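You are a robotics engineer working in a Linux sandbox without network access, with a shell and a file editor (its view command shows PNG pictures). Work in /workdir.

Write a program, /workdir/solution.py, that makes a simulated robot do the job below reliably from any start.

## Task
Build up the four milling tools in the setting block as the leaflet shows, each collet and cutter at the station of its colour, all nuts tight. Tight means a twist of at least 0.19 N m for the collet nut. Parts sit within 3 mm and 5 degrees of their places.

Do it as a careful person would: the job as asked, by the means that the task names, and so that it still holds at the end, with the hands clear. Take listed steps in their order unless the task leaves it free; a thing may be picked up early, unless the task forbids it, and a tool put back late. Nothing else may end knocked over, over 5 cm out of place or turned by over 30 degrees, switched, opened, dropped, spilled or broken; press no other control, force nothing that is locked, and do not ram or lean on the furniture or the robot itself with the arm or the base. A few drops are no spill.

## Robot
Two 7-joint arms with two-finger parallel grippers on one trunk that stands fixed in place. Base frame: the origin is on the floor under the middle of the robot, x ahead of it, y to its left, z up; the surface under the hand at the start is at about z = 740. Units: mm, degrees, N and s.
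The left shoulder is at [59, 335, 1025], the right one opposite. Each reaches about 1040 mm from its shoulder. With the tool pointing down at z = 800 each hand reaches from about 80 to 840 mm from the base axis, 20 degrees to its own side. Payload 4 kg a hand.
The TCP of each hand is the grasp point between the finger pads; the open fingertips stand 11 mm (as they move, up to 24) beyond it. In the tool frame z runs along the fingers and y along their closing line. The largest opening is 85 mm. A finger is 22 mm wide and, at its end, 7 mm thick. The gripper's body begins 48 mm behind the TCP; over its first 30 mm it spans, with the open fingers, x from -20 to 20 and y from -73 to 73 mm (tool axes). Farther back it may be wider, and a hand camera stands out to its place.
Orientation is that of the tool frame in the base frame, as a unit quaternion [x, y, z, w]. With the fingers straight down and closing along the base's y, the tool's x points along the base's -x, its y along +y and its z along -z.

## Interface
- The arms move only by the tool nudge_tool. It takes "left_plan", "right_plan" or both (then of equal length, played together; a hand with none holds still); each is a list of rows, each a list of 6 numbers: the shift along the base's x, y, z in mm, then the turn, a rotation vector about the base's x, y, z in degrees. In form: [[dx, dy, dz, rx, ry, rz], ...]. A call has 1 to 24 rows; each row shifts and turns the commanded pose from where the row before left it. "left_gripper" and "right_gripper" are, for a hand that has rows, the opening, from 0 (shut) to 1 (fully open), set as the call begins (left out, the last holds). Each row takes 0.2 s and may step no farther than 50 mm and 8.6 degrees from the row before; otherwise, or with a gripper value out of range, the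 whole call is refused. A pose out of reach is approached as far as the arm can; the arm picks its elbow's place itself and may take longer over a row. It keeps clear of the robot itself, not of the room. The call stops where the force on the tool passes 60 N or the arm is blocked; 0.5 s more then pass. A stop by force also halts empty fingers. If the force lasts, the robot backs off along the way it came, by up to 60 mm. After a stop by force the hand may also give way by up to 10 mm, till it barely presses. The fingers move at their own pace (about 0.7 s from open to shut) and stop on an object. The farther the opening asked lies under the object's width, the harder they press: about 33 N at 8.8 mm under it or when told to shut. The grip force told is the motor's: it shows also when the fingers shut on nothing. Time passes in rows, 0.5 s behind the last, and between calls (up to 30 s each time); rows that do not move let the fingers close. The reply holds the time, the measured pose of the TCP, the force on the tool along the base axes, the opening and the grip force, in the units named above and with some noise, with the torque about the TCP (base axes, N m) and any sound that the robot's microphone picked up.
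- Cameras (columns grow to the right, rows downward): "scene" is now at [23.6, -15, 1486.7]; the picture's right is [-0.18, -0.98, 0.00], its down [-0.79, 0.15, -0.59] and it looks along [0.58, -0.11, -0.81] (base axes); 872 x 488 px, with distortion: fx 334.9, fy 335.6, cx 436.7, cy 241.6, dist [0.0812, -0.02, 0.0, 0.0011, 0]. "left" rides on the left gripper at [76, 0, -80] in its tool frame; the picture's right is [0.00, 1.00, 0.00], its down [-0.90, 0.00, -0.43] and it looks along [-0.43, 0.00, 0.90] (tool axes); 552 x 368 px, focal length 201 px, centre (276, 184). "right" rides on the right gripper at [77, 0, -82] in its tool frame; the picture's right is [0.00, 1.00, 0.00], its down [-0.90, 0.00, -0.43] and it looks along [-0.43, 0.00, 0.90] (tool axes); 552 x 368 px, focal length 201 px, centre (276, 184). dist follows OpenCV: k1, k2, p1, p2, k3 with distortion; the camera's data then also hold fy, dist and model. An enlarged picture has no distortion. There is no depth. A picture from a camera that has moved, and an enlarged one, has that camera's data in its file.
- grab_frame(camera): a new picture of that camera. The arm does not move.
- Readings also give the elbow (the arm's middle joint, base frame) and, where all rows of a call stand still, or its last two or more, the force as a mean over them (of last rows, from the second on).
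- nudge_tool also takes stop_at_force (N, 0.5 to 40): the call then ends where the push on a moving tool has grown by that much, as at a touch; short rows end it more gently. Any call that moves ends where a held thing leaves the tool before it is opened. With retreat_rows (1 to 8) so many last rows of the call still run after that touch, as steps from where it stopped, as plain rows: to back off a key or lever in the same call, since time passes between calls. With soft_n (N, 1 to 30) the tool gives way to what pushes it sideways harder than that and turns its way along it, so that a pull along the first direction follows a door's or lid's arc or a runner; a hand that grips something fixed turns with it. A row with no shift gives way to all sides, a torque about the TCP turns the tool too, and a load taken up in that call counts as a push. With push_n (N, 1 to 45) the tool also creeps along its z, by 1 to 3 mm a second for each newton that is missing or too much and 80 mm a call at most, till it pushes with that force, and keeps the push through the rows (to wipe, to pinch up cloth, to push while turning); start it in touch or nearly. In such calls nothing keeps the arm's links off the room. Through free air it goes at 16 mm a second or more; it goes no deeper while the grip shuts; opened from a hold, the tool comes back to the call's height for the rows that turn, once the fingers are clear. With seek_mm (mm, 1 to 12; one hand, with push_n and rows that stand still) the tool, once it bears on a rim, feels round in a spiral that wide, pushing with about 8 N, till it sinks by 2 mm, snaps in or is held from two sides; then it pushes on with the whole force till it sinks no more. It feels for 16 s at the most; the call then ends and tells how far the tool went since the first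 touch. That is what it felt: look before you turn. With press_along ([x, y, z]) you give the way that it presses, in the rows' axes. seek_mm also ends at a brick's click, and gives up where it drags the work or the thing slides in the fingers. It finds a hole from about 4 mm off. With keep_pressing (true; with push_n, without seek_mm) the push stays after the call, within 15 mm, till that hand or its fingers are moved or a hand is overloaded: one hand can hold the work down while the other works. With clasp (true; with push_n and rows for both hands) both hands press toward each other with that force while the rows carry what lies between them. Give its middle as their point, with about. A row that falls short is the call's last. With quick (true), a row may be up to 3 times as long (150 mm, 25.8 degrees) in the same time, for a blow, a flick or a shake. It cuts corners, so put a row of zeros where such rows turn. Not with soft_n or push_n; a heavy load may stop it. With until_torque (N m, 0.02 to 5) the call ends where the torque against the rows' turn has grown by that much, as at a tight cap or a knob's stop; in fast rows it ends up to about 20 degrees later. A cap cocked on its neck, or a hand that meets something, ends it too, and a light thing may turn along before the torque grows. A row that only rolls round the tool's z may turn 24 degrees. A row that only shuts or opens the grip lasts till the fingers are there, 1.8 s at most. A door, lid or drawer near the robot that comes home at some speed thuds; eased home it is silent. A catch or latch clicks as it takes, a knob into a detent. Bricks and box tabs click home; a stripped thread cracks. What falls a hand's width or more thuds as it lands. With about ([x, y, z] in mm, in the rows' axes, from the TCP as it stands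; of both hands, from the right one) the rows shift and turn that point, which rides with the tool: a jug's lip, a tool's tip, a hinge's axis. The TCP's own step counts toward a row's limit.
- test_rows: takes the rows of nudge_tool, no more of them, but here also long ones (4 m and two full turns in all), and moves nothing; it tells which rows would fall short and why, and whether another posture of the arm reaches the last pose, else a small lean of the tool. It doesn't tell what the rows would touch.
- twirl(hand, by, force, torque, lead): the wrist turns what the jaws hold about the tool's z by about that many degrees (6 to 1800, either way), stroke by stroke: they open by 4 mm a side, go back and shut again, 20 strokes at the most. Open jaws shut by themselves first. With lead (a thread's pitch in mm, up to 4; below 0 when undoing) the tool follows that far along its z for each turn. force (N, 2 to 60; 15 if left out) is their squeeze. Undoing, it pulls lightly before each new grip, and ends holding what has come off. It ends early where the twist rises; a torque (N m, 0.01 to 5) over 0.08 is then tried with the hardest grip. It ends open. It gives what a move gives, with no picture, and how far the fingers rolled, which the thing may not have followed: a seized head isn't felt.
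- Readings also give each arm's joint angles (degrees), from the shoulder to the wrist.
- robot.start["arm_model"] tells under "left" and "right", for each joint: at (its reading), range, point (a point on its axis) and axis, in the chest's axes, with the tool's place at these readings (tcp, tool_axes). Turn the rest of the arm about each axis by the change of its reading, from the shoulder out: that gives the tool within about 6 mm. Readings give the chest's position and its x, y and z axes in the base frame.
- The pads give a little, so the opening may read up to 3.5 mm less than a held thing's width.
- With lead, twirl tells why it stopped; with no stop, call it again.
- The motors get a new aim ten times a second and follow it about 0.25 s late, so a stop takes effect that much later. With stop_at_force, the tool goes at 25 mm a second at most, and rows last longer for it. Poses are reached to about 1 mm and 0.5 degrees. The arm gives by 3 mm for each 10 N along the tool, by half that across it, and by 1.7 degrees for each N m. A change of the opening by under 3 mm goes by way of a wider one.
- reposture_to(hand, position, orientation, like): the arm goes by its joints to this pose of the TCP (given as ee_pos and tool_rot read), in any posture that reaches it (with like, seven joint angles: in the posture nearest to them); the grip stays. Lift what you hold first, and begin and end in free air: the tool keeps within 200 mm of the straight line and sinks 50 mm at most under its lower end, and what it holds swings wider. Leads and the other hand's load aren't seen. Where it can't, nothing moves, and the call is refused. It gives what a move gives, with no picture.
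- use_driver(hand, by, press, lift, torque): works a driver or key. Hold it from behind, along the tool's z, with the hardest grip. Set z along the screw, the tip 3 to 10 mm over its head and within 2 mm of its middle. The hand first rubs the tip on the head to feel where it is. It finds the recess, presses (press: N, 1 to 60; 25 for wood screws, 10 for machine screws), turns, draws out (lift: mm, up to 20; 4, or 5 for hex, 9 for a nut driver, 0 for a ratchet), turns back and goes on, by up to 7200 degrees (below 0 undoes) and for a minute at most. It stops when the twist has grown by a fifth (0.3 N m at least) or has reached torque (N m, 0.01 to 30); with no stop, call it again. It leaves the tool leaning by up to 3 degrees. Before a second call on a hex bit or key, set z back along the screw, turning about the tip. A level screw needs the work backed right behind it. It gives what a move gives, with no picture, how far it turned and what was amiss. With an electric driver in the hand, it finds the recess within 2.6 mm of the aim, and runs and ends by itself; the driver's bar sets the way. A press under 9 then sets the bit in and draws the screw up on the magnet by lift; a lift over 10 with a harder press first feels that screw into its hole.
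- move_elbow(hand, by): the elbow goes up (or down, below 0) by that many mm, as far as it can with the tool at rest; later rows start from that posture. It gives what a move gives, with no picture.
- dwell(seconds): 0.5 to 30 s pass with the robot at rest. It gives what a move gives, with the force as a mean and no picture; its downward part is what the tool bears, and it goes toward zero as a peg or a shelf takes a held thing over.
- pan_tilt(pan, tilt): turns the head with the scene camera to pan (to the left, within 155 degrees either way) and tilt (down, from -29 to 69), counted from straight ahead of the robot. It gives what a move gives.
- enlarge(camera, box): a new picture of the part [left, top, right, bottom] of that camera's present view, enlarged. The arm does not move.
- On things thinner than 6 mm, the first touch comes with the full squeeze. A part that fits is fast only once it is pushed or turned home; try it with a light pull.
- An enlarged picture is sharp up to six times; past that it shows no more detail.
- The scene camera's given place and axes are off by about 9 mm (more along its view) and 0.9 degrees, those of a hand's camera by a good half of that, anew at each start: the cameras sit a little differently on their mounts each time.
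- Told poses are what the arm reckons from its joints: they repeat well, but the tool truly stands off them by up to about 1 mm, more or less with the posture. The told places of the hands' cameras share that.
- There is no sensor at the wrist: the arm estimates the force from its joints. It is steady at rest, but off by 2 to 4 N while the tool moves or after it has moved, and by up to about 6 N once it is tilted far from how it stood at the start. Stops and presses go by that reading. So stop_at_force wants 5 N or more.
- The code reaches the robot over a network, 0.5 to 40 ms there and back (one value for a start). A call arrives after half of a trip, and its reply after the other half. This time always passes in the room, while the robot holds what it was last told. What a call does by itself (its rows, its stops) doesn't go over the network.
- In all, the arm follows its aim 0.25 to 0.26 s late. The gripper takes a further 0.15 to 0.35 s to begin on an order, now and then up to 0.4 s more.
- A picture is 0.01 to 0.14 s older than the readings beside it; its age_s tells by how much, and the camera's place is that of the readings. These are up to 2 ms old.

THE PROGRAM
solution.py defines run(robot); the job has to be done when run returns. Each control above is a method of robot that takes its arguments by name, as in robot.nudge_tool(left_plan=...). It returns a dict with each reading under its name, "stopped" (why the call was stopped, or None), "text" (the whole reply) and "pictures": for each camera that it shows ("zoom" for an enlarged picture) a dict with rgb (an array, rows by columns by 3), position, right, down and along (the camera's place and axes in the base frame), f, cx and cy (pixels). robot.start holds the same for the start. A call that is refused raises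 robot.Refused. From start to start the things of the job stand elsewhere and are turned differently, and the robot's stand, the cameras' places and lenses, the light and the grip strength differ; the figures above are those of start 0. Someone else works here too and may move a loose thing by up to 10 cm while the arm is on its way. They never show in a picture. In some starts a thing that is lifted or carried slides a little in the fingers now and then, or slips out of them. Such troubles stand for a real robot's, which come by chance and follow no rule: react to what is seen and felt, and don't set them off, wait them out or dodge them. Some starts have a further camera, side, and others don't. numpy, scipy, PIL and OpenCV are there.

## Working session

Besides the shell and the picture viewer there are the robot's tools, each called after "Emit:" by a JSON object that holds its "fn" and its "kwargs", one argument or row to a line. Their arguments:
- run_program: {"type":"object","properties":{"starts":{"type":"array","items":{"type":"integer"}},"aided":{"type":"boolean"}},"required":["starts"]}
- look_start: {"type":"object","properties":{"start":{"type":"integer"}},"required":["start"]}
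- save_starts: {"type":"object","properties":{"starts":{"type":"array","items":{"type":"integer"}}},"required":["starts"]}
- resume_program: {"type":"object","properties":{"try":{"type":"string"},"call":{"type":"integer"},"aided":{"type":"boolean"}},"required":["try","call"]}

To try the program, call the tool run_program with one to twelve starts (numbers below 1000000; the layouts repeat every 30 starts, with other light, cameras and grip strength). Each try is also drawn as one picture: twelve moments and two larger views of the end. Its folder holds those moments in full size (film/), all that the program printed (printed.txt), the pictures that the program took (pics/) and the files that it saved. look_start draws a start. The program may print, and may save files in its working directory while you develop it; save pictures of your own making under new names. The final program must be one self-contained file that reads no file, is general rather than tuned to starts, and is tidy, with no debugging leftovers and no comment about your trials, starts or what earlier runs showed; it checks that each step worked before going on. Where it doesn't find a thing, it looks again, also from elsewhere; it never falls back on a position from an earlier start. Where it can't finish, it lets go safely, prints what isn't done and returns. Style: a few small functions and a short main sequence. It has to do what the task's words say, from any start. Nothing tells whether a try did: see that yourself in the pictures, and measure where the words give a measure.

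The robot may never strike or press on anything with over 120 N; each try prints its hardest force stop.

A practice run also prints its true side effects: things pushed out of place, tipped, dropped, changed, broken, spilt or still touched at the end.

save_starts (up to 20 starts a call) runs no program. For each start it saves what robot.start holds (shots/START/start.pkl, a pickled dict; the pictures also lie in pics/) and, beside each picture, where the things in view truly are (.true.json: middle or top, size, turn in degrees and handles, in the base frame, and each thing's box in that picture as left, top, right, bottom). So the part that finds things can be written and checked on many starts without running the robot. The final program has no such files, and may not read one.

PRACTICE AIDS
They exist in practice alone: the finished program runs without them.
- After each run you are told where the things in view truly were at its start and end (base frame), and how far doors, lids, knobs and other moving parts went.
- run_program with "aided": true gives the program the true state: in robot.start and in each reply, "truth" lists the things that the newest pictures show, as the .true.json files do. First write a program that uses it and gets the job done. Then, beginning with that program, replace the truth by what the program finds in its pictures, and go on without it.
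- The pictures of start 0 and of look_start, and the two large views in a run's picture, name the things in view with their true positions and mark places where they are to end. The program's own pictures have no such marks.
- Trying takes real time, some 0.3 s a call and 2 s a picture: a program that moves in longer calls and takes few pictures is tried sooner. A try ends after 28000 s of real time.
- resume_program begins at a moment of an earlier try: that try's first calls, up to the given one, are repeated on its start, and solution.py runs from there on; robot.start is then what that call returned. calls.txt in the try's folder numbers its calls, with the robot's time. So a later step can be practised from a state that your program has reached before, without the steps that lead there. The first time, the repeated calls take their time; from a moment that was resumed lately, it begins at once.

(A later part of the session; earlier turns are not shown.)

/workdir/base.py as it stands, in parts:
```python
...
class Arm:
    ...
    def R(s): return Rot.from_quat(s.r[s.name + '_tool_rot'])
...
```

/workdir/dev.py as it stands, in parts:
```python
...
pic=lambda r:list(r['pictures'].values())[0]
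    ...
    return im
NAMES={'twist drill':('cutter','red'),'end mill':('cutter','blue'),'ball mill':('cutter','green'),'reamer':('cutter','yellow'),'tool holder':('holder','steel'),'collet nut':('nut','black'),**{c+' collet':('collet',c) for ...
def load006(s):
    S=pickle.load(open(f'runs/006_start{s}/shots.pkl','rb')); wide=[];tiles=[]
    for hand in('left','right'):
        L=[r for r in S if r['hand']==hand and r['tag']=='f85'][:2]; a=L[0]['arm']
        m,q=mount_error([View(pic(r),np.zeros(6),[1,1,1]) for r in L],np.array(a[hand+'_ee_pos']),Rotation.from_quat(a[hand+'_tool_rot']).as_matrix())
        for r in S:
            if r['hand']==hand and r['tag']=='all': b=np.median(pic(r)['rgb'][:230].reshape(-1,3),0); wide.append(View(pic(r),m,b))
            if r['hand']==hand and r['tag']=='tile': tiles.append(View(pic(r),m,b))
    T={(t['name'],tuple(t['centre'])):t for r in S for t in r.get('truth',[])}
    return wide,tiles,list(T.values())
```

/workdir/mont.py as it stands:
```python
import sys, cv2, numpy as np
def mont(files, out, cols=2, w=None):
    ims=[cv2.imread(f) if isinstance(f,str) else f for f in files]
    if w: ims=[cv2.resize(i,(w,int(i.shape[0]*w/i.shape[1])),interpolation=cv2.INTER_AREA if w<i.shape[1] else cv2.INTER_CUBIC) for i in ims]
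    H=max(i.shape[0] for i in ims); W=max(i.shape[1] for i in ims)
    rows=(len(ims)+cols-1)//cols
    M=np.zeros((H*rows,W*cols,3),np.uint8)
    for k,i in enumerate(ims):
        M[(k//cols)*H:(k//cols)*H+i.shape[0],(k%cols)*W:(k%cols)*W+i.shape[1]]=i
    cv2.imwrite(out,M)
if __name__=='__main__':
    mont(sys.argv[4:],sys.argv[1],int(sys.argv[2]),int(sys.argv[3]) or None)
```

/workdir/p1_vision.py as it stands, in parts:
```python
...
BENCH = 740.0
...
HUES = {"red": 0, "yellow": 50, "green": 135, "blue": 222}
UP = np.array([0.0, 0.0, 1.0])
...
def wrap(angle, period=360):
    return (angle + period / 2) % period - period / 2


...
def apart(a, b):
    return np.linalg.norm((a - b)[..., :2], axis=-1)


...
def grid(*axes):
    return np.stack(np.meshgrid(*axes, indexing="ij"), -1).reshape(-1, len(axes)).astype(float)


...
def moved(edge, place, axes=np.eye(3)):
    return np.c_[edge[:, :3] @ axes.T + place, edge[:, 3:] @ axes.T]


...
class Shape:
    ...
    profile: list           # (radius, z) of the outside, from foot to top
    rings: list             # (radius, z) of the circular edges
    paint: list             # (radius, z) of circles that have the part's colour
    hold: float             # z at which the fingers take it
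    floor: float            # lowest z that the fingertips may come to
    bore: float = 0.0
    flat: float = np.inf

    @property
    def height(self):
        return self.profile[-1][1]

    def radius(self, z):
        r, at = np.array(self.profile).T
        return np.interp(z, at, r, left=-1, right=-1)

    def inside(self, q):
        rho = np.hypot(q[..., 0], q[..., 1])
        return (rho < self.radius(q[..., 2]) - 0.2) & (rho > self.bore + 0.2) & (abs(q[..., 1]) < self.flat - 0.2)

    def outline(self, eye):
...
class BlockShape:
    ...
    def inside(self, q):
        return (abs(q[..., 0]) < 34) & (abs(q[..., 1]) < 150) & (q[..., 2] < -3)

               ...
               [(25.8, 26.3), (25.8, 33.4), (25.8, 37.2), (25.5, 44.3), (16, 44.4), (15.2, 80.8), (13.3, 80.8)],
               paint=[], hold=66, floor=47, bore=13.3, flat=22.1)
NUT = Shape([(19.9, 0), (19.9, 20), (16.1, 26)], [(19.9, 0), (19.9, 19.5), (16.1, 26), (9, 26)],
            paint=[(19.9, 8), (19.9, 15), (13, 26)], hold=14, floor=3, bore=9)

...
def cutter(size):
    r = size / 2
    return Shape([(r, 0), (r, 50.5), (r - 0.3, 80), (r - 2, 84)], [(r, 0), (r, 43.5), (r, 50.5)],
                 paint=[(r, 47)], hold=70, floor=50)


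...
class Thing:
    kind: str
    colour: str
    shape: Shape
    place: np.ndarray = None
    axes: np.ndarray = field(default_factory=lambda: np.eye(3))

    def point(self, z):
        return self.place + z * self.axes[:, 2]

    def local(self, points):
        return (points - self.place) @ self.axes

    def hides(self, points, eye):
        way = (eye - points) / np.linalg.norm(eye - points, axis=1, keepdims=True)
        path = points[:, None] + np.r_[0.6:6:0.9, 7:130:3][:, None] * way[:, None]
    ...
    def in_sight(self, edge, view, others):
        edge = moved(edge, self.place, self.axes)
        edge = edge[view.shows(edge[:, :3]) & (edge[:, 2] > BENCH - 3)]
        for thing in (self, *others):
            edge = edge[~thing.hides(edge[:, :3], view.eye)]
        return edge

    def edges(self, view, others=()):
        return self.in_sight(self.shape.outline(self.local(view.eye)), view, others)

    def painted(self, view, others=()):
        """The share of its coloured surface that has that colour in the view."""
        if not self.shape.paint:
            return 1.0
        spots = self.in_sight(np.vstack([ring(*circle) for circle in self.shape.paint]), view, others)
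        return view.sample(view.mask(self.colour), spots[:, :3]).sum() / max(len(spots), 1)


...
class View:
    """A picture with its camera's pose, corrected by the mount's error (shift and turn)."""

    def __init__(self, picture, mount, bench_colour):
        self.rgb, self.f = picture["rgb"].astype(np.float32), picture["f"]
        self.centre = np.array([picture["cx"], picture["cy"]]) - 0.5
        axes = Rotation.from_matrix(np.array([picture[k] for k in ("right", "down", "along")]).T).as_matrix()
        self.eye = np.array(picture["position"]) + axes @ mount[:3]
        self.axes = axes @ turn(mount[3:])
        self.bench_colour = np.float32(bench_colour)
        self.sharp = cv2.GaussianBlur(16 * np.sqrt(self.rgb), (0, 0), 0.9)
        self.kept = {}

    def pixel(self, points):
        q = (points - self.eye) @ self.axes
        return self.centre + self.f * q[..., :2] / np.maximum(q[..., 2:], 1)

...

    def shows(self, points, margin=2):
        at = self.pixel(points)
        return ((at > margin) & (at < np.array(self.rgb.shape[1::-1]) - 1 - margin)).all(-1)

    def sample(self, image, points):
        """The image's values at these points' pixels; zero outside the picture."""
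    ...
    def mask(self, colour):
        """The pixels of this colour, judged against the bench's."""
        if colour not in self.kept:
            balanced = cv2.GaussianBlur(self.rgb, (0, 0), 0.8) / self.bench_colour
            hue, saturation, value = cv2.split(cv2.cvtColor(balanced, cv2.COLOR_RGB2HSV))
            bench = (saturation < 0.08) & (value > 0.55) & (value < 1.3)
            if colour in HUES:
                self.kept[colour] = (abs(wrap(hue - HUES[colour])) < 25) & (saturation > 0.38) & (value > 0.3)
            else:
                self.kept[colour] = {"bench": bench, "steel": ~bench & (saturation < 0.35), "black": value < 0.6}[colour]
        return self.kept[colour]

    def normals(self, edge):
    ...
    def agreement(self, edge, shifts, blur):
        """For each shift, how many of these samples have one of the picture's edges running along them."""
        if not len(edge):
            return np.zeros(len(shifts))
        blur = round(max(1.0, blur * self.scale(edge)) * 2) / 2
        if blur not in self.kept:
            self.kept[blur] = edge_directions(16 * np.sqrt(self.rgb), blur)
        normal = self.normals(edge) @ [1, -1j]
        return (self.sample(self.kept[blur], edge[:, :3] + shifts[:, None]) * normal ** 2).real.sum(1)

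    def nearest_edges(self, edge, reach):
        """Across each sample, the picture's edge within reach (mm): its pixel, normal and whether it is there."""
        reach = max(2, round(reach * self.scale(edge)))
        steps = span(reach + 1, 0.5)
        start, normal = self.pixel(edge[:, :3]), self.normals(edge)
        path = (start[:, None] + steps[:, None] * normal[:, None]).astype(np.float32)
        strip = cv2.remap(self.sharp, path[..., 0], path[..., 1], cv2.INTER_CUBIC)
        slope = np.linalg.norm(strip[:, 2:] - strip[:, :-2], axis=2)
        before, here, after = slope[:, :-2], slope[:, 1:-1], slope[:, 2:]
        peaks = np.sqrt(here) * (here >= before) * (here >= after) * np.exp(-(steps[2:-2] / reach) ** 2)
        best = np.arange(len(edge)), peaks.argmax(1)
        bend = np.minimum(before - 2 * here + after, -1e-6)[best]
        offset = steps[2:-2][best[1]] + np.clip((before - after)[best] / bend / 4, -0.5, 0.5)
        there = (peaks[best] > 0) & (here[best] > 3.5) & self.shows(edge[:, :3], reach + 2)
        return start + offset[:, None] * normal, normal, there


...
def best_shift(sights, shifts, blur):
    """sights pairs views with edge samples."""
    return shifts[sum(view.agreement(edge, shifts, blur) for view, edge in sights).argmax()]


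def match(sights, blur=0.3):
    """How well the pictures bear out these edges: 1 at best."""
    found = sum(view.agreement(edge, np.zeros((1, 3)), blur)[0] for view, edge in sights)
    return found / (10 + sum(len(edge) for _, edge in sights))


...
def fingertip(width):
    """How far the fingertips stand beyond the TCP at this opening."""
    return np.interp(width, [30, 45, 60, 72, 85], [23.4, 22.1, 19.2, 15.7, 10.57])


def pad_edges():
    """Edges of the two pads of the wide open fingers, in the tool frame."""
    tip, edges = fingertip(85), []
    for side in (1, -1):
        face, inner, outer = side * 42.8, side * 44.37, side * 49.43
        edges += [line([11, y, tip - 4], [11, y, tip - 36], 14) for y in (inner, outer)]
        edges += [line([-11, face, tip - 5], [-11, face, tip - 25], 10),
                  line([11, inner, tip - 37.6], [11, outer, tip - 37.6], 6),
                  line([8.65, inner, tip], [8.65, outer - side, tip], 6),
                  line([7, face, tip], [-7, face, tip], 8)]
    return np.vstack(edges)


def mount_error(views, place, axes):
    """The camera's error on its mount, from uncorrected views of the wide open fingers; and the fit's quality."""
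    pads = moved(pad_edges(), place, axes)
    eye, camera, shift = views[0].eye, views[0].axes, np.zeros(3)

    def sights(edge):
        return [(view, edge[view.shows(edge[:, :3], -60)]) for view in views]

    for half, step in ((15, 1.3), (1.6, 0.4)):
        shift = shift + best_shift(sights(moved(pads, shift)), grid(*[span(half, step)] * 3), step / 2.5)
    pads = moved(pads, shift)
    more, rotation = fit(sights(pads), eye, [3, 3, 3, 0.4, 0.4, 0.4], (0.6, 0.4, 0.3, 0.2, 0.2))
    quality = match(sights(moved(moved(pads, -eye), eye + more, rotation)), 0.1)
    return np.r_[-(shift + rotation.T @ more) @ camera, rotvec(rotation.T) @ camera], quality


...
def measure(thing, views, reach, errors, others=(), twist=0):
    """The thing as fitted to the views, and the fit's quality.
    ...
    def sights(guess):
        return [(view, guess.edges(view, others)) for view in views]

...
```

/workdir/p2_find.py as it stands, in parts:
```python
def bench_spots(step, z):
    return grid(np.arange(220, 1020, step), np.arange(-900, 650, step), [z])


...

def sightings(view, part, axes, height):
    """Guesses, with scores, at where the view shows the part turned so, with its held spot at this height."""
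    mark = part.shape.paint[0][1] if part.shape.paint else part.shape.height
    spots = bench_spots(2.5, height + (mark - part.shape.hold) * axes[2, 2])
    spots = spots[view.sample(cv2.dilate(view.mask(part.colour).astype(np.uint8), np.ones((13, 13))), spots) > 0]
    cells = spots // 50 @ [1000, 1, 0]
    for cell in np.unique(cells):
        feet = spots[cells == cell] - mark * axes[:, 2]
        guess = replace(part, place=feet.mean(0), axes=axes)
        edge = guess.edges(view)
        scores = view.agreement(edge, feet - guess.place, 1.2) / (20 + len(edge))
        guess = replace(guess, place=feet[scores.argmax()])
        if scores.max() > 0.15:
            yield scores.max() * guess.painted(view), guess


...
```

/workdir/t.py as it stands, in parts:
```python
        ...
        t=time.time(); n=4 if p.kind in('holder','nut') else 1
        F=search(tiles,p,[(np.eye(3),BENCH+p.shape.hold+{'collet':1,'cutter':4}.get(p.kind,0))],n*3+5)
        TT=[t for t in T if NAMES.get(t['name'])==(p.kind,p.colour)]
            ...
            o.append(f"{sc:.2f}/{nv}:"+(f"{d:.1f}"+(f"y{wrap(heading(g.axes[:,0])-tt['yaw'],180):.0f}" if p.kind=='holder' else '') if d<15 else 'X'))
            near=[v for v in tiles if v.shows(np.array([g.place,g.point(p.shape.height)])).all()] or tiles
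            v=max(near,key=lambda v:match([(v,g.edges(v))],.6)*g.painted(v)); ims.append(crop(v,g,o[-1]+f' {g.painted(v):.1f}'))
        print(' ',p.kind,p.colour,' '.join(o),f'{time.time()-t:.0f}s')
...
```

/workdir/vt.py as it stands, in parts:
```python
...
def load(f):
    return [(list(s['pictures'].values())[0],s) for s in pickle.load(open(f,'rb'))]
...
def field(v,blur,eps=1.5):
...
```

View /workdir/v/a.png

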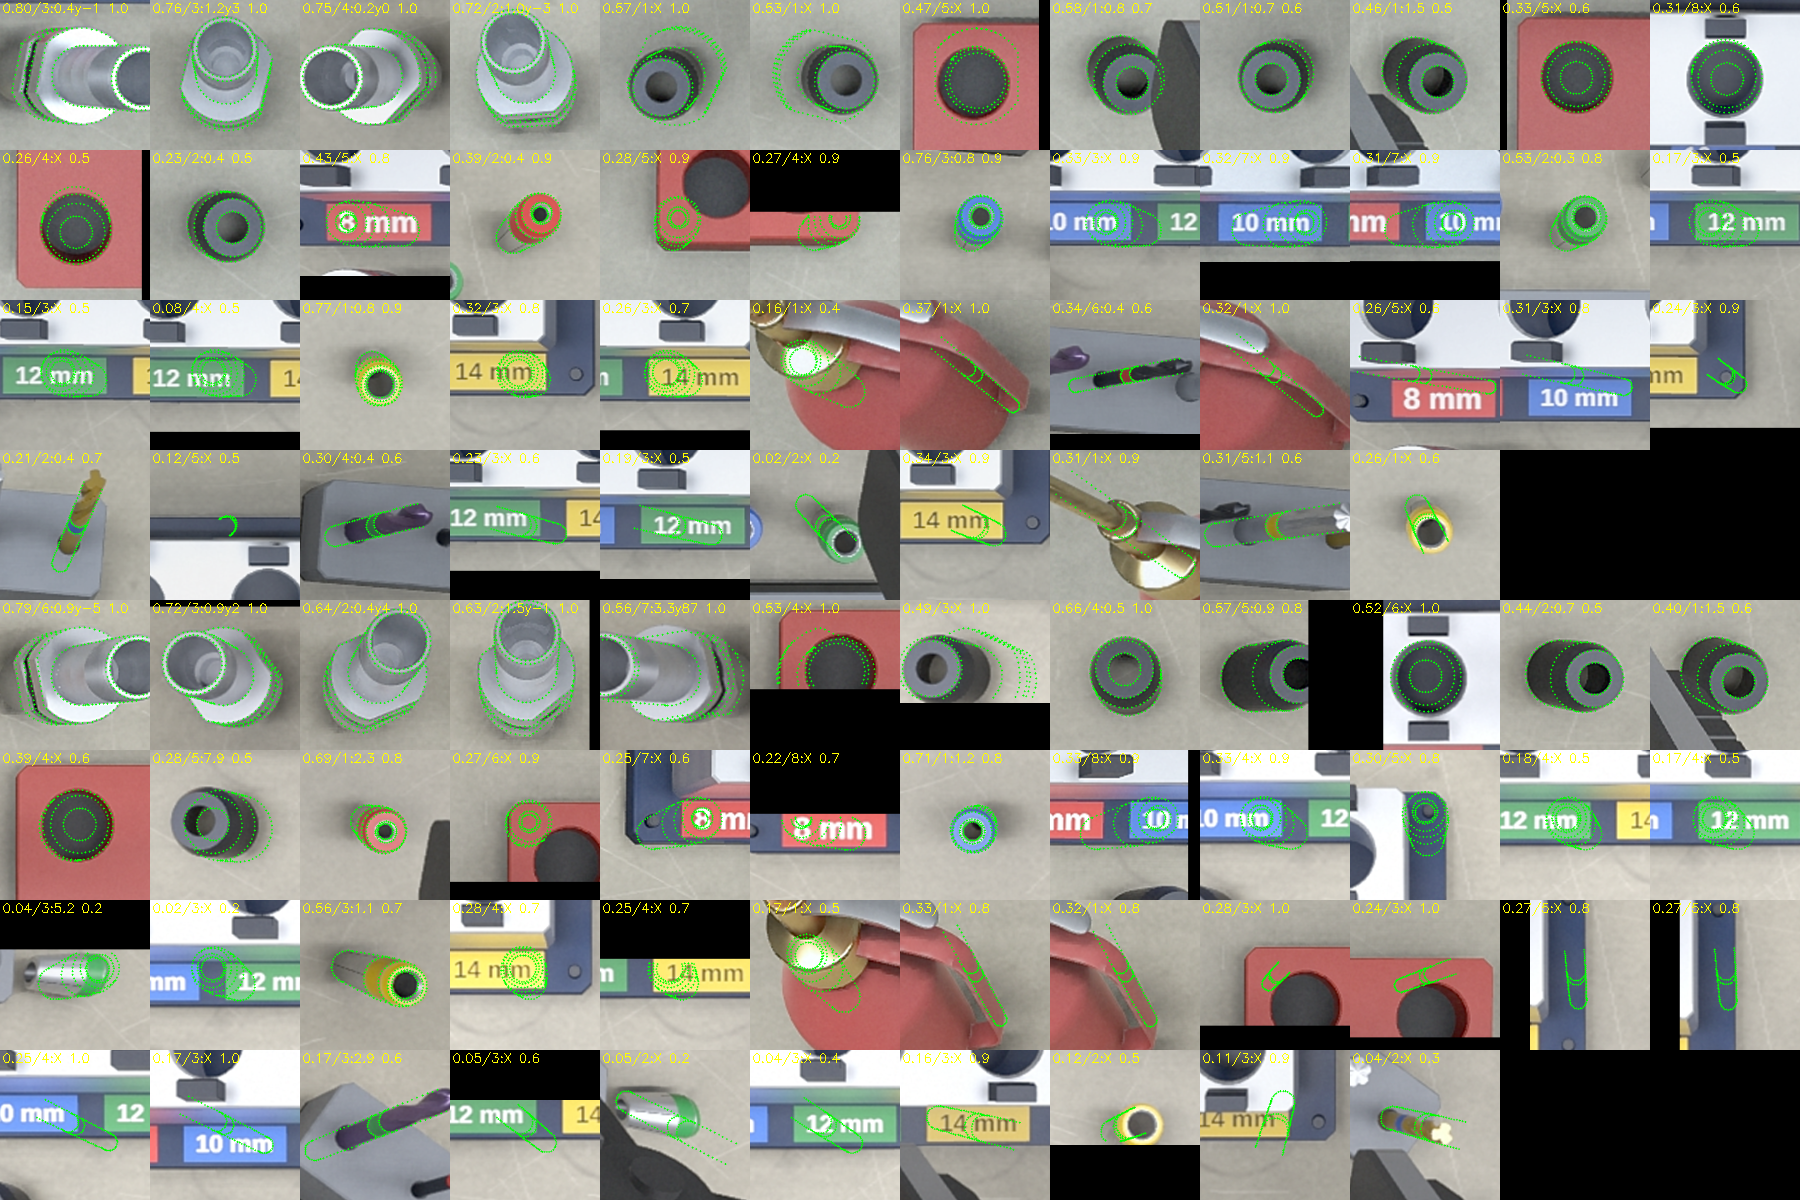

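```bash
cd /workdir && cat > t2.py <<'E'
exec(open('dev.py').read())
def hand_boxes(width):
    tip,y=fingertip(width),width/2
    B=[]
    for s in(1,-1):
        B+=[((-11,11),(s*y,s*(y+7)),(tip-38,tip)),((-14,14),(s*(y+2),s*(y+17)),(tip-48,tip-18)),((-20,20),(s*(y*.6),s*min(73,y+40)),(-50,tip-42))]
    return B+[((-38,38),(-73,73),(-100,-48))]
S=pickle.load(open('runs/006_start1/shots.pkl','rb')); T=pickle.load(open('s004.pkl','rb')); M=pickle.load(open('mounts.pkl','rb'))
r=[r for r in S if r['tag']=='all' and r['hand']=='right'][0]; m0=np.array([-.5,-.8,4.45,.05,-.02,.52])
ims=[]
for r,m in((r,M[1,'right']),(T[0],m0),(T[7],m0),(T[11],m0)):
    v=View(pic(r),m,[1,1,1]); a=r['arm']; R=Rotation.from_quat(a['right_tool_rot']).as_matrix()
    im=(255*(v.rgb[...,::-1]/255)**.5).astype(np.uint8).copy()
    for b,c in zip(hand_boxes(a['right_grip_width'])[:6],[(0,255,0),(0,255,255),(0,0,255)]*2):
        cv2.polylines(im,[cv2.convexHull(v.pixel(grid(*b)@R.T+a['right_ee_pos']).astype(np.int32))],True,c,1)
    ims.append(im)
p=cv2.imread('shots/16/pics/000_scene.png'); 
mont(ims,'v/a.png',2)
E
python3 t2.py
```

```text
(no output)
```

View /workdir/v/a.png

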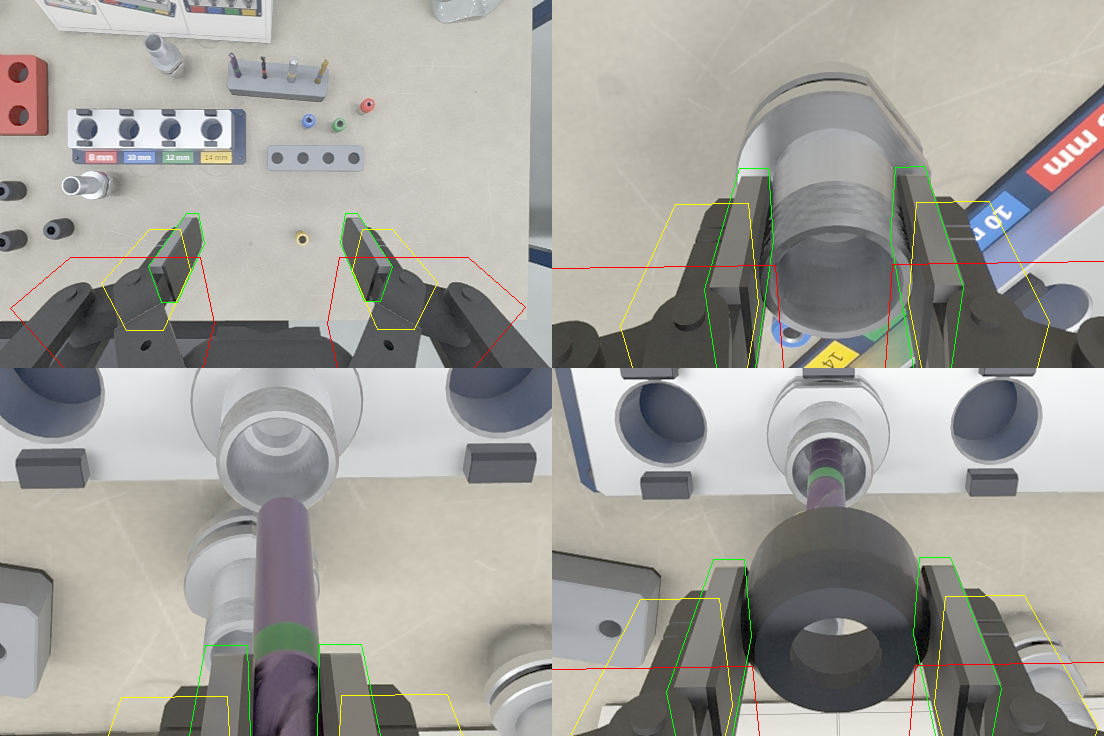

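```bash
cd /workdir && python3 - <<'E'
s=open('p1_vision.py').read()
def rep(a,b):
    global s
    assert s.count(a)==1,(s.count(a),a); s=s.replace(a,b)
rep('''[(19.9, 0), (19.9, 19.5), (16.1, 26), (9, 26)],
            paint=[(19.9, 8), (19.9, 15), (13, 26)]''','''[(19.9, 0), (16.1, 26), (9, 26)],
            paint=[(19.9, 14), (18.5, 22.3)]''')
rep('paint=[], hold=66','paint=[(14.3, 81), (20, 44.4)], hold=66')
rep('''    axes: np.ndarray = field(default_factory=lambda: np.eye(3))
''','''    axes: np.ndarray = field(default_factory=lambda: np.eye(3))
    sunk: float = -1.0      # so much of its foot stands hidden in a rack
''')
rep('''        edge = moved(edge, self.place, self.axes)
        edge = edge[view.shows(edge[:, :3]) & (edge[:, 2] > BENCH - 3)]
''','''        edge = moved(edge[edge[:, 2] > self.sunk], self.place, self.axes)
        edge = edge[view.shows(edge[:, :3])]
''')
rep('''    sunk: float = -1.0  ''','''    sunk: float = -np.inf''')
rep('''        if not self.shape.paint:
            return 1.0
''','')
rep('''mount, bench_colour):''','''mount, bench_colour, fingers=()):''')
rep('''        self.kept = {}
''','''        self.clear = np.pad(np.ones(np.subtract(self.rgb.shape[:2], 6), np.uint8), 3)
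        for corners in fingers:
            cv2.fillConvexPoly(self.clear, cv2.convexHull(np.int32(self.pixel(corners))), 0)
        self.kept = {}
''')
rep('''    def shows(self, points, margin=2):
        at = self.pixel(points)
        return ((at > margin) & (at < np.array(self.rgb.shape[1::-1]) - 1 - margin)).all(-1)
''','''    def shows(self, points):
        return self.sample(self.clear, points) > 0
''')
rep('''            if colour in HUES:
                self.kept[colour] = (abs(wrap(hue - HUES[colour])) < 25) & (saturation > 0.38) & (value > 0.3)
            else:
                self.kept[colour] = {"bench": bench, "steel": ~bench & (saturation < 0.35), "black": value < 0.6}[colour]
        return self.kept[colour]
''','''            self.kept.update(bench=bench, steel=~bench & (saturation < 0.35) & (value > 0.6), black=value < 0.65)
            for name, middle in HUES.items():
                self.kept[name] = (abs(wrap(hue - middle)) < 25) & (saturation > 0.33) & (value > 0.3)
        return self.kept[colour] & (self.clear > 0)
''')
rep('''        """For each shift, how many of these samples have one of the picture's edges running along them."""
        if not len(edge):
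            return np.zeros(len(shifts))
''','''        """For each shift and sample, how well one of the picture's edges runs along it: 1 at best."""
        if not len(edge):
            return np.zeros((len(shifts), 0))
''')
rep('normal ** 2).real.sum(1)','normal ** 2).real')
rep(''' & self.shows(edge[:, :3], reach + 2)''',''' & self.shows(edge[:, :3])''')
rep('cv2.INTER_CUBIC)','cv2.INTER_CUBIC, borderMode=cv2.BORDER_REPLICATE)')
rep('sum(view.agreement(edge, shifts, blur) for','sum(view.agreement(edge, shifts, blur).sum(1) for')
rep('''    found = sum(view.agreement(edge, np.zeros((1, 3)), blur)[0] for view, edge in sights)
    return found / (10 + sum(len(edge) for _, edge in sights))
''','''    each = np.concatenate([view.agreement(edge, np.zeros((1, 3)), blur)[0] for view, edge in sights])
    pieces = np.sort([piece.sum() / (len(piece) + 1) for piece in np.array_split(each, 12)])
    return np.average(pieces, weights=np.linspace(1, 0.1, 12))
''')
rep('"""How well the pictures bear out these edges: 1 at best."""','"""How well the pictures bear out these edges, the worst stretches counting most: 1 at best."""')
rep('''    def sights(edge):
        return [(view, edge[view.shows(edge[:, :3], -60)]) for view in views]

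''','''    def sights(edge):
        sides = (edge[:, :3] - place) @ axes[:, 1] > 0
        return [(views[0], edge[~sides]), (views[1], edge[sides])]

''')
rep('''def pad_edges():''','''def finger_boxes(width):
    """The corners of boxes round each finger's pad, back and links, in the tool frame."""
    tip, y = fingertip(width), width / 2
    boxes = [(11, y, y + 7, tip - 38, tip), (9, y + 5, y + 14, tip - 45, tip - 11), (15, y + 6, min(73, y + 48), -60, tip - 42)]
    return [grid((-x, x), (side * y0, side * y1), (z0, z1)) for x, y0, y1, z0, z1 in boxes for side in (1, -1)]


def pad_edges():''')
rep('from uncorrected views of the wide open fingers;','from an uncorrected view of each wide open finger;')
open('p1_vision.py','w').write(s)
s=open('p2_find.py').read()
s=s[:s.index('def sightings')]+'''def patches(view, part):
    """The pixels at and around patches of the part's colour that are not too large for it."""
    mask = view.mask(part.colour).astype(np.uint8)
    if part.colour in HUES:
        _, labels, sizes, _ = cv2.connectedComponentsWithStats(mask)
        limit = (1.5 * part.shape.width + 15) * view.f / (view.eye[2] - BENCH - 40)
        mask = mask * (sizes[:, 2:4].max(1) < limit)[labels]
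    return cv2.dilate(mask, np.ones((13, 13)))


def sightings(view, part, others):
    """Scored guesses at where the view shows the part, turned as it is and at its height."""
    mark = part.shape.paint[0][1] * part.axes[:, 2]
    spots = bench_spots(2.5, part.place[2] + mark[2])
    spots = spots[view.sample(patches(view, part), spots) > 0]
    cells = spots // 40 @ [1000, 1, 0]
    for cell in np.unique(cells):
        feet = spots[cells == cell] - mark
        edge = replace(part, place=feet.mean(0)).edges(view)
        scores = view.agreement(edge, feet - feet.mean(0), 1.2).sum(1) / (20 + len(edge))
        guess = replace(part, place=feet[scores.argmax()])
        if scores.max() > 0.15 and not any(other.shape.inside(other.local(guess.middle)) for other in others):
            yield evidence(view, guess, others, 1.2), guess


def evidence(view, part, others, blur=0.6):
    return match([(view, part.edges(view, others))], blur) * np.sqrt(part.painted(view, others))


def search(views, rests, others, count):
    """The likeliest poses of a part, with their scores. rests holds it in each way in which it may be resting."""
    guesses = [hit for view in views for rest in rests for hit in sightings(view, rest, others)]
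    tried, found = [], []
    for _, guess in sorted(guesses, key=lambda hit: -hit[0]):
        near = [view for view in views if view.shows(guess.middle[None])[0]]
        if near and len(tried) < count and all(apart(guess.place, place) > 10 for place in tried):
            tried.append(guess.place)
            guess, _ = measure(guess, near, (3, 3, 0), [3, 3, 2, 0, 0, 0], others, twist=90 * (guess.kind == "holder"))
            scores = sorted(evidence(view, guess, others) for view in near)
            found.append((np.mean(scores[-2:]), guess, len(near)))
    return sorted(found, key=lambda hit: -hit[0])
'''
open('p2_find.py','w').write(s)
s=open('p1_vision.py').read()
rep('''    def radius(self, z):''','''    @property
    def width(self):
        return 2 * self.radius(self.hold)

    def radius(self, z):''')
rep('''    def point(self, z):''','''    @property
    def middle(self):
        return self.point(self.shape.height / 2)

    def point(self, z):''')
rep('(abs(q[..., 0]) < 34) & (abs(q[..., 1]) < 150) & (q[..., 2] < -3)','(abs(q[..., 0]) < 34) & (abs(q[..., 1]) < 150) & (q[..., 2] < -3)')
open('p1_vision.py','w').write(s)
s=open('dev.py').read()
rep('''wide.append(View(pic(r),m,b))''','''wide.append(View(pic(r),m,b,fing(r)))''')
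rep('''tiles.append(View(pic(r),m,b))''','''tiles.append(View(pic(r),m,b,fing(r)))''')
rep('def load006','''def fing(r):
    a,h=r['arm'],r['hand']; R=Rotation.from_quat(a[h+'_tool_rot']).as_matrix()
    return [c@R.T+a[h+'_ee_pos'] for c in finger_boxes(a[h+'_grip_width'])]
def load006''')
open('dev.py','w').write(s)
s=open('t.py').read()
rep("F=search(tiles,p,[(np.eye(3),BENCH+p.shape.hold+{'collet':1,'cutter':4}.get(p.kind,0))],n*3+5)","F=search(tiles,[replace(p,place=UP*(BENCH+{'collet':1,'cutter':4}.get(p.kind,0)),sunk=25 if p.kind=='cutter' else -1)],[b],n*3+3)")
rep("v.shows(np.array([g.place,g.point(p.shape.height)])).all()","v.shows(g.middle[None])[0]")
rep("match([(v,g.edges(v))],.6)*g.painted(v)","evidence(v,g,[b])")
rep("    mont(ims","    print(set(t['name'] for t in T)-set(NAMES)); mont(ims")
open('t.py','w').write(s)
E
python3 t.py 1 3 12 > v/l1.txt & python3 t.py 2 7 18 > v/l2.txt; wait; cat v/l1.txt v/l2.txt
```

```text
start 1 [ 580.39 -200.09  779.39] [ 0.    0.   -0.08] 1.2
  holder steel 0.73/3:0.4y-1 0.71/3:1.2y3 0.66/5:0.2y0 0.64/2:1.0y-3 0.29/5:X 0.29/5:X 0.21/3:X 12s
  nut black 0.86/1:0.5 0.84/1:0.8 0.80/1:1.3 0.76/1:2.8 0.28/4:X 0.26/1:6.0 0.19/5:X 5s
  collet red 0.75/1:4.2 0.43/5:X 0.27/5:X 0.27/7:X 3s
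  collet blue 0.77/3:0.8 0.27/6:X 0.26/7:X 0.17/5:X 2s
  collet green 0.68/3:0.3 0.12/6:X 0.07/4:X 0.04/4:X 1s
  collet yellow 0.81/1:1.3 0.05/5:X 0.04/5:X 0.03/4:X 1s
  cutter red 0.54/6:0.5 0.11/1:X 0.06/2:X 0.04/1:X 1s
  cutter blue 0.53/4:0.6 0.24/3:X 0.14/6:X 0.00/3:X 3s
  cutter green 0.52/4:0.5 0.14/3:X 0.09/3:X 0.08/6:X 2s
  cutter yellow 0.43/6:0.7 0.12/3:X 0.01/4:X 0.00/4:X 1s
set()
start 3 [ 680.7  -250.33  778.24] [0.  0.  0.1] 1.1
  holder steel 0.73/6:0.9y2 0.65/3:0.6y-2 0.64/4:0.9y-4 0.63/4:0.8y2 0.31/4:9.9y64 0.23/3:12.2y-6 0.21/3:X 12s
  nut black 0.81/4:0.6 0.75/3:0.7 0.74/2:1.1 0.72/4:0.6 0.29/3:X 0.18/1:X 0.17/3:8.1 4s
  collet red 0.70/2:2.5 0.29/6:X 0.23/6:X 0.07/6:X 2s
  collet blue 0.86/7:1.1 0.19/5:X 0.15/4:X 0.08/6:X 2s
  collet green 0.69/2:2.0 0.07/2:X 0.06/3:X 0.03/4:X 1s
  collet yellow 0.83/2:0.3 0.13/4:X 0.05/2:X 0.00/2:X 1s
  cutter red 0.47/2:1.9 0.08/5:X 0.07/6:X 0.05/5:X 1s
  cutter blue 0.60/1:3.3 0.30/7:X 0.15/6:X 0.12/4:X 3s
  cutter green 0.10/2:X 0.05/3:X 0.05/2:X 0.00/2:X 1s
  cutter yellow 0.28/1:1.9 0.08/3:X 0.03/3:X 0.00/2:X 1s
{'collet rack', 'holder rack'}
start 12 [ 581.8  -201.1   779.11] [ 0.    0.   -1.01] 1.4
  holder steel 0.79/8:2.6y5 0.70/3:1.5y0 0.68/8:1.7y3 0.62/2:1.1y0 0.49/8:5.4y81 0.33/8:9.2y-43 0.28/5:X 15s
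  nut black 0.87/1:1.0 0.79/4:1.6 0.78/2:0.6 0.70/2:0.9 0.32/5:X 0.29/3:X 0.20/4:X 5s
  collet red 0.73/5:2.8 0.28/6:X 0.13/5:X 0.05/2:X 2s
  collet blue 0.80/1:2.4 0.32/8:X 0.24/7:X 0.19/6:X 3s
  collet green 0.55/1:3.5 0.20/4:X 0.12/1:X 0.10/3:X 1s
  collet yellow 0.81/1:3.1 0.19/5:X 0.15/4:X 0.11/3:X 1s
  cutter red 0.49/4:2.9 0.20/2:X 0.12/1:X 0.11/4:X 1s
  cutter blue 0.34/2:2.8 0.12/3:X 0.11/1:X 0.00/6:X 1s
  cutter green 0.53/6:4.5 0.23/3:X 0.13/6:X 0.03/3:X 2s
  cutter yellow 0.13/3:X 0.10/2:2.4 0.05/3:X 0.00/1:X 1s
set()
start 2 [ 629.13 -250.89  778.81] [ 0.    0.   -0.05] 1.4
  holder steel 0.72/8:0.9y-5 0.63/4:0.9y2 0.56/2:0.4y4 0.55/3:0.3y-1 0.53/8:2.9y-5 0.16/7:X 0.16/7:X 12s
  nut black 0.82/5:0.8 0.80/4:0.9 0.77/4:0.5 0.73/2:0.7 0.28/4:X 0.22/4:X 0.16/4:X 4s
  collet red 0.71/1:2.5 0.25/7:X 0.23/7:X 0.18/6:X 3s
  collet blue 0.80/1:1.2 0.23/8:X 0.22/7:X 0.20/4:X 3s
  collet green 0.15/3:X 0.06/3:X 0.02/3:5.6 0.01/3:X 2s
  collet yellow 0.77/3:1.1 0.04/2:X 0.03/4:X 0.03/1:X 2s
  cutter red 0.52/3:1.0 0.12/4:X 0.08/6:X 0.06/6:X 3s
  cutter blue 0.50/2:0.8 0.19/7:X 0.16/1:X 0.10/4:X 3s
  cutter green 0.52/4:1.6 0.04/2:X 0.04/3:X 0.04/3:X 1s
  cutter yellow 0.26/2:1.6 0.09/5:X 0.06/2:X 0.05/4:X 1s
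{'holder rack', 'collet rack'}
start 7 [ 624.72 -251.8   778.79] [ 0.    0.   -3.76] 1.4
  holder steel 0.73/7:0.9y2 0.68/4:0.9y3 0.67/3:1.3y-1 0.66/5:0.5y2 0.30/5:3.0y-25 0.27/4:X 0.24/3:X 13s
  nut black 0.85/7:1.3 0.81/1:1.3 0.76/2:1.2 0.76/6:1.2 0.20/4:X 0.18/4:X 0.17/1:6.8 5s
  collet red 0.73/1:4.2 0.29/7:X 0.18/7:X 0.18/6:X 2s
  collet blue 0.76/2:1.1 0.28/7:X 0.27/7:X 0.26/4:X 3s
  collet green 0.70/3:2.2 0.14/3:X 0.04/2:X 0.04/3:14.6 1s
  collet yellow 0.51/4:1.2 0.06/3:9.8 0.02/3:X 0.01/4:X 1s
  cutter red 0.48/7:2.2 0.04/2:X 0.02/5:X 0.00/4:X 1s
  cutter blue 0.40/4:1.7 0.33/1:X 0.31/7:X 0.12/3:X 2s
  cutter green 0.45/4:1.8 0.09/2:X 0.07/3:X 0.03/3:X 1s
  cutter yellow 0.03/3:X 0.01/4:3.0 0.00/3:X 0.00/3:X 2s
{'holder rack', 'oil can', 'collet rack', 'shank rack'}
start 18 [ 630.25 -299.76  778.56] [ 0.    0.   -0.08] 1.2
  holder steel 0.78/6:1.3y-1 0.73/1:1.2y-2 0.71/3:0.7y1 0.64/4:0.5y0 0.21/4:8.0y-72 0.21/5:X 0.17/4:X 10s
  nut black 0.81/5:0.3 0.78/2:1.0 0.78/6:0.5 0.76/1:1.2 0.26/6:X 0.24/6:X 0.21/4:X 5s
  collet red 0.75/1:0.7 0.26/8:X 0.22/7:X 0.14/7:X 2s
  collet blue 0.82/5:0.3 0.21/3:X 0.14/8:X 0.13/4:X 2s
  collet green 0.66/1:0.5 0.18/4:X 0.09/4:X 0.03/4:X 1s
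  collet yellow 0.66/1:1.5 0.18/7:X 0.16/7:X 0.08/3:X 2s
  cutter red 0.50/2:0.8 0.17/2:X 0.05/4:X 0.05/4:X 2s
  cutter blue 0.60/3:0.3 0.10/2:X 0.10/5:X 0.07/8:X 1s
  cutter green 0.41/2:0.2 0.08/1:X 0.06/4:X 0.04/3:X 1s
  cutter yellow 0.32/2:0.4 0.19/3:X 0.12/1:X 0.04/2:X 1s
set()
```

```bash
cd /workdir && cat > t2.py <<'E'
exec(open('dev.py').read())
ims=[]
for s,name in ((3,'ball mill'),(12,'reamer'),(7,'reamer'),(2,'reamer')):
    wide,tiles,T=load006(s); t=[t for t in T if t['name']==name][0]; k,c=NAMES[name]
    g=Thing(k,c,cutter(SIZES[c]),np.array(t['centre'])-42*UP,sunk=25); print(s,t['centre'])
    row=[]
    for v in tiles:
        if v.shows(g.middle[None])[0]:
            cc=v.pixel(g.point(50)); M=np.float32([[2.5,0,110-cc[0]*2.5],[0,2.5,110-cc[1]*2.5]])
            im=v.rgb[...,::-1].astype(np.uint8).copy(); im=cv2.warpAffine(im,M,(220,220),flags=cv2.INTER_CUBIC)
            m=cv2.warpAffine(v.mask(c).astype(np.uint8),M,(220,220),flags=cv2.INTER_NEAREST); cs,_=cv2.findContours(m,cv2.RETR_LIST,cv2.CHAIN_APPROX_NONE); cv2.drawContours(im,cs,-1,(255,0,255),1)
            g2,_=measure(g,[v],(3,3,0),[3,3,2,0,0,0])
            cv2.putText(im,f'{s} {match([(v,g2.edges(v))],.6):.2f} {g2.painted(v):.2f}',(2,12),0,.45,(0,255,255),1); row.append(im)
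    ims+=(row+[row[0]*0]*6)[:6]
mont(ims,'v/a.png',6)
E
python3 t2.py
```

```text
3 [767.0, -520.0, 786.0]
12 [706.0, -550.0, 786.0]
7 [753.0, -474.0, 786.0]
2 [698.0, -549.0, 786.0]
```

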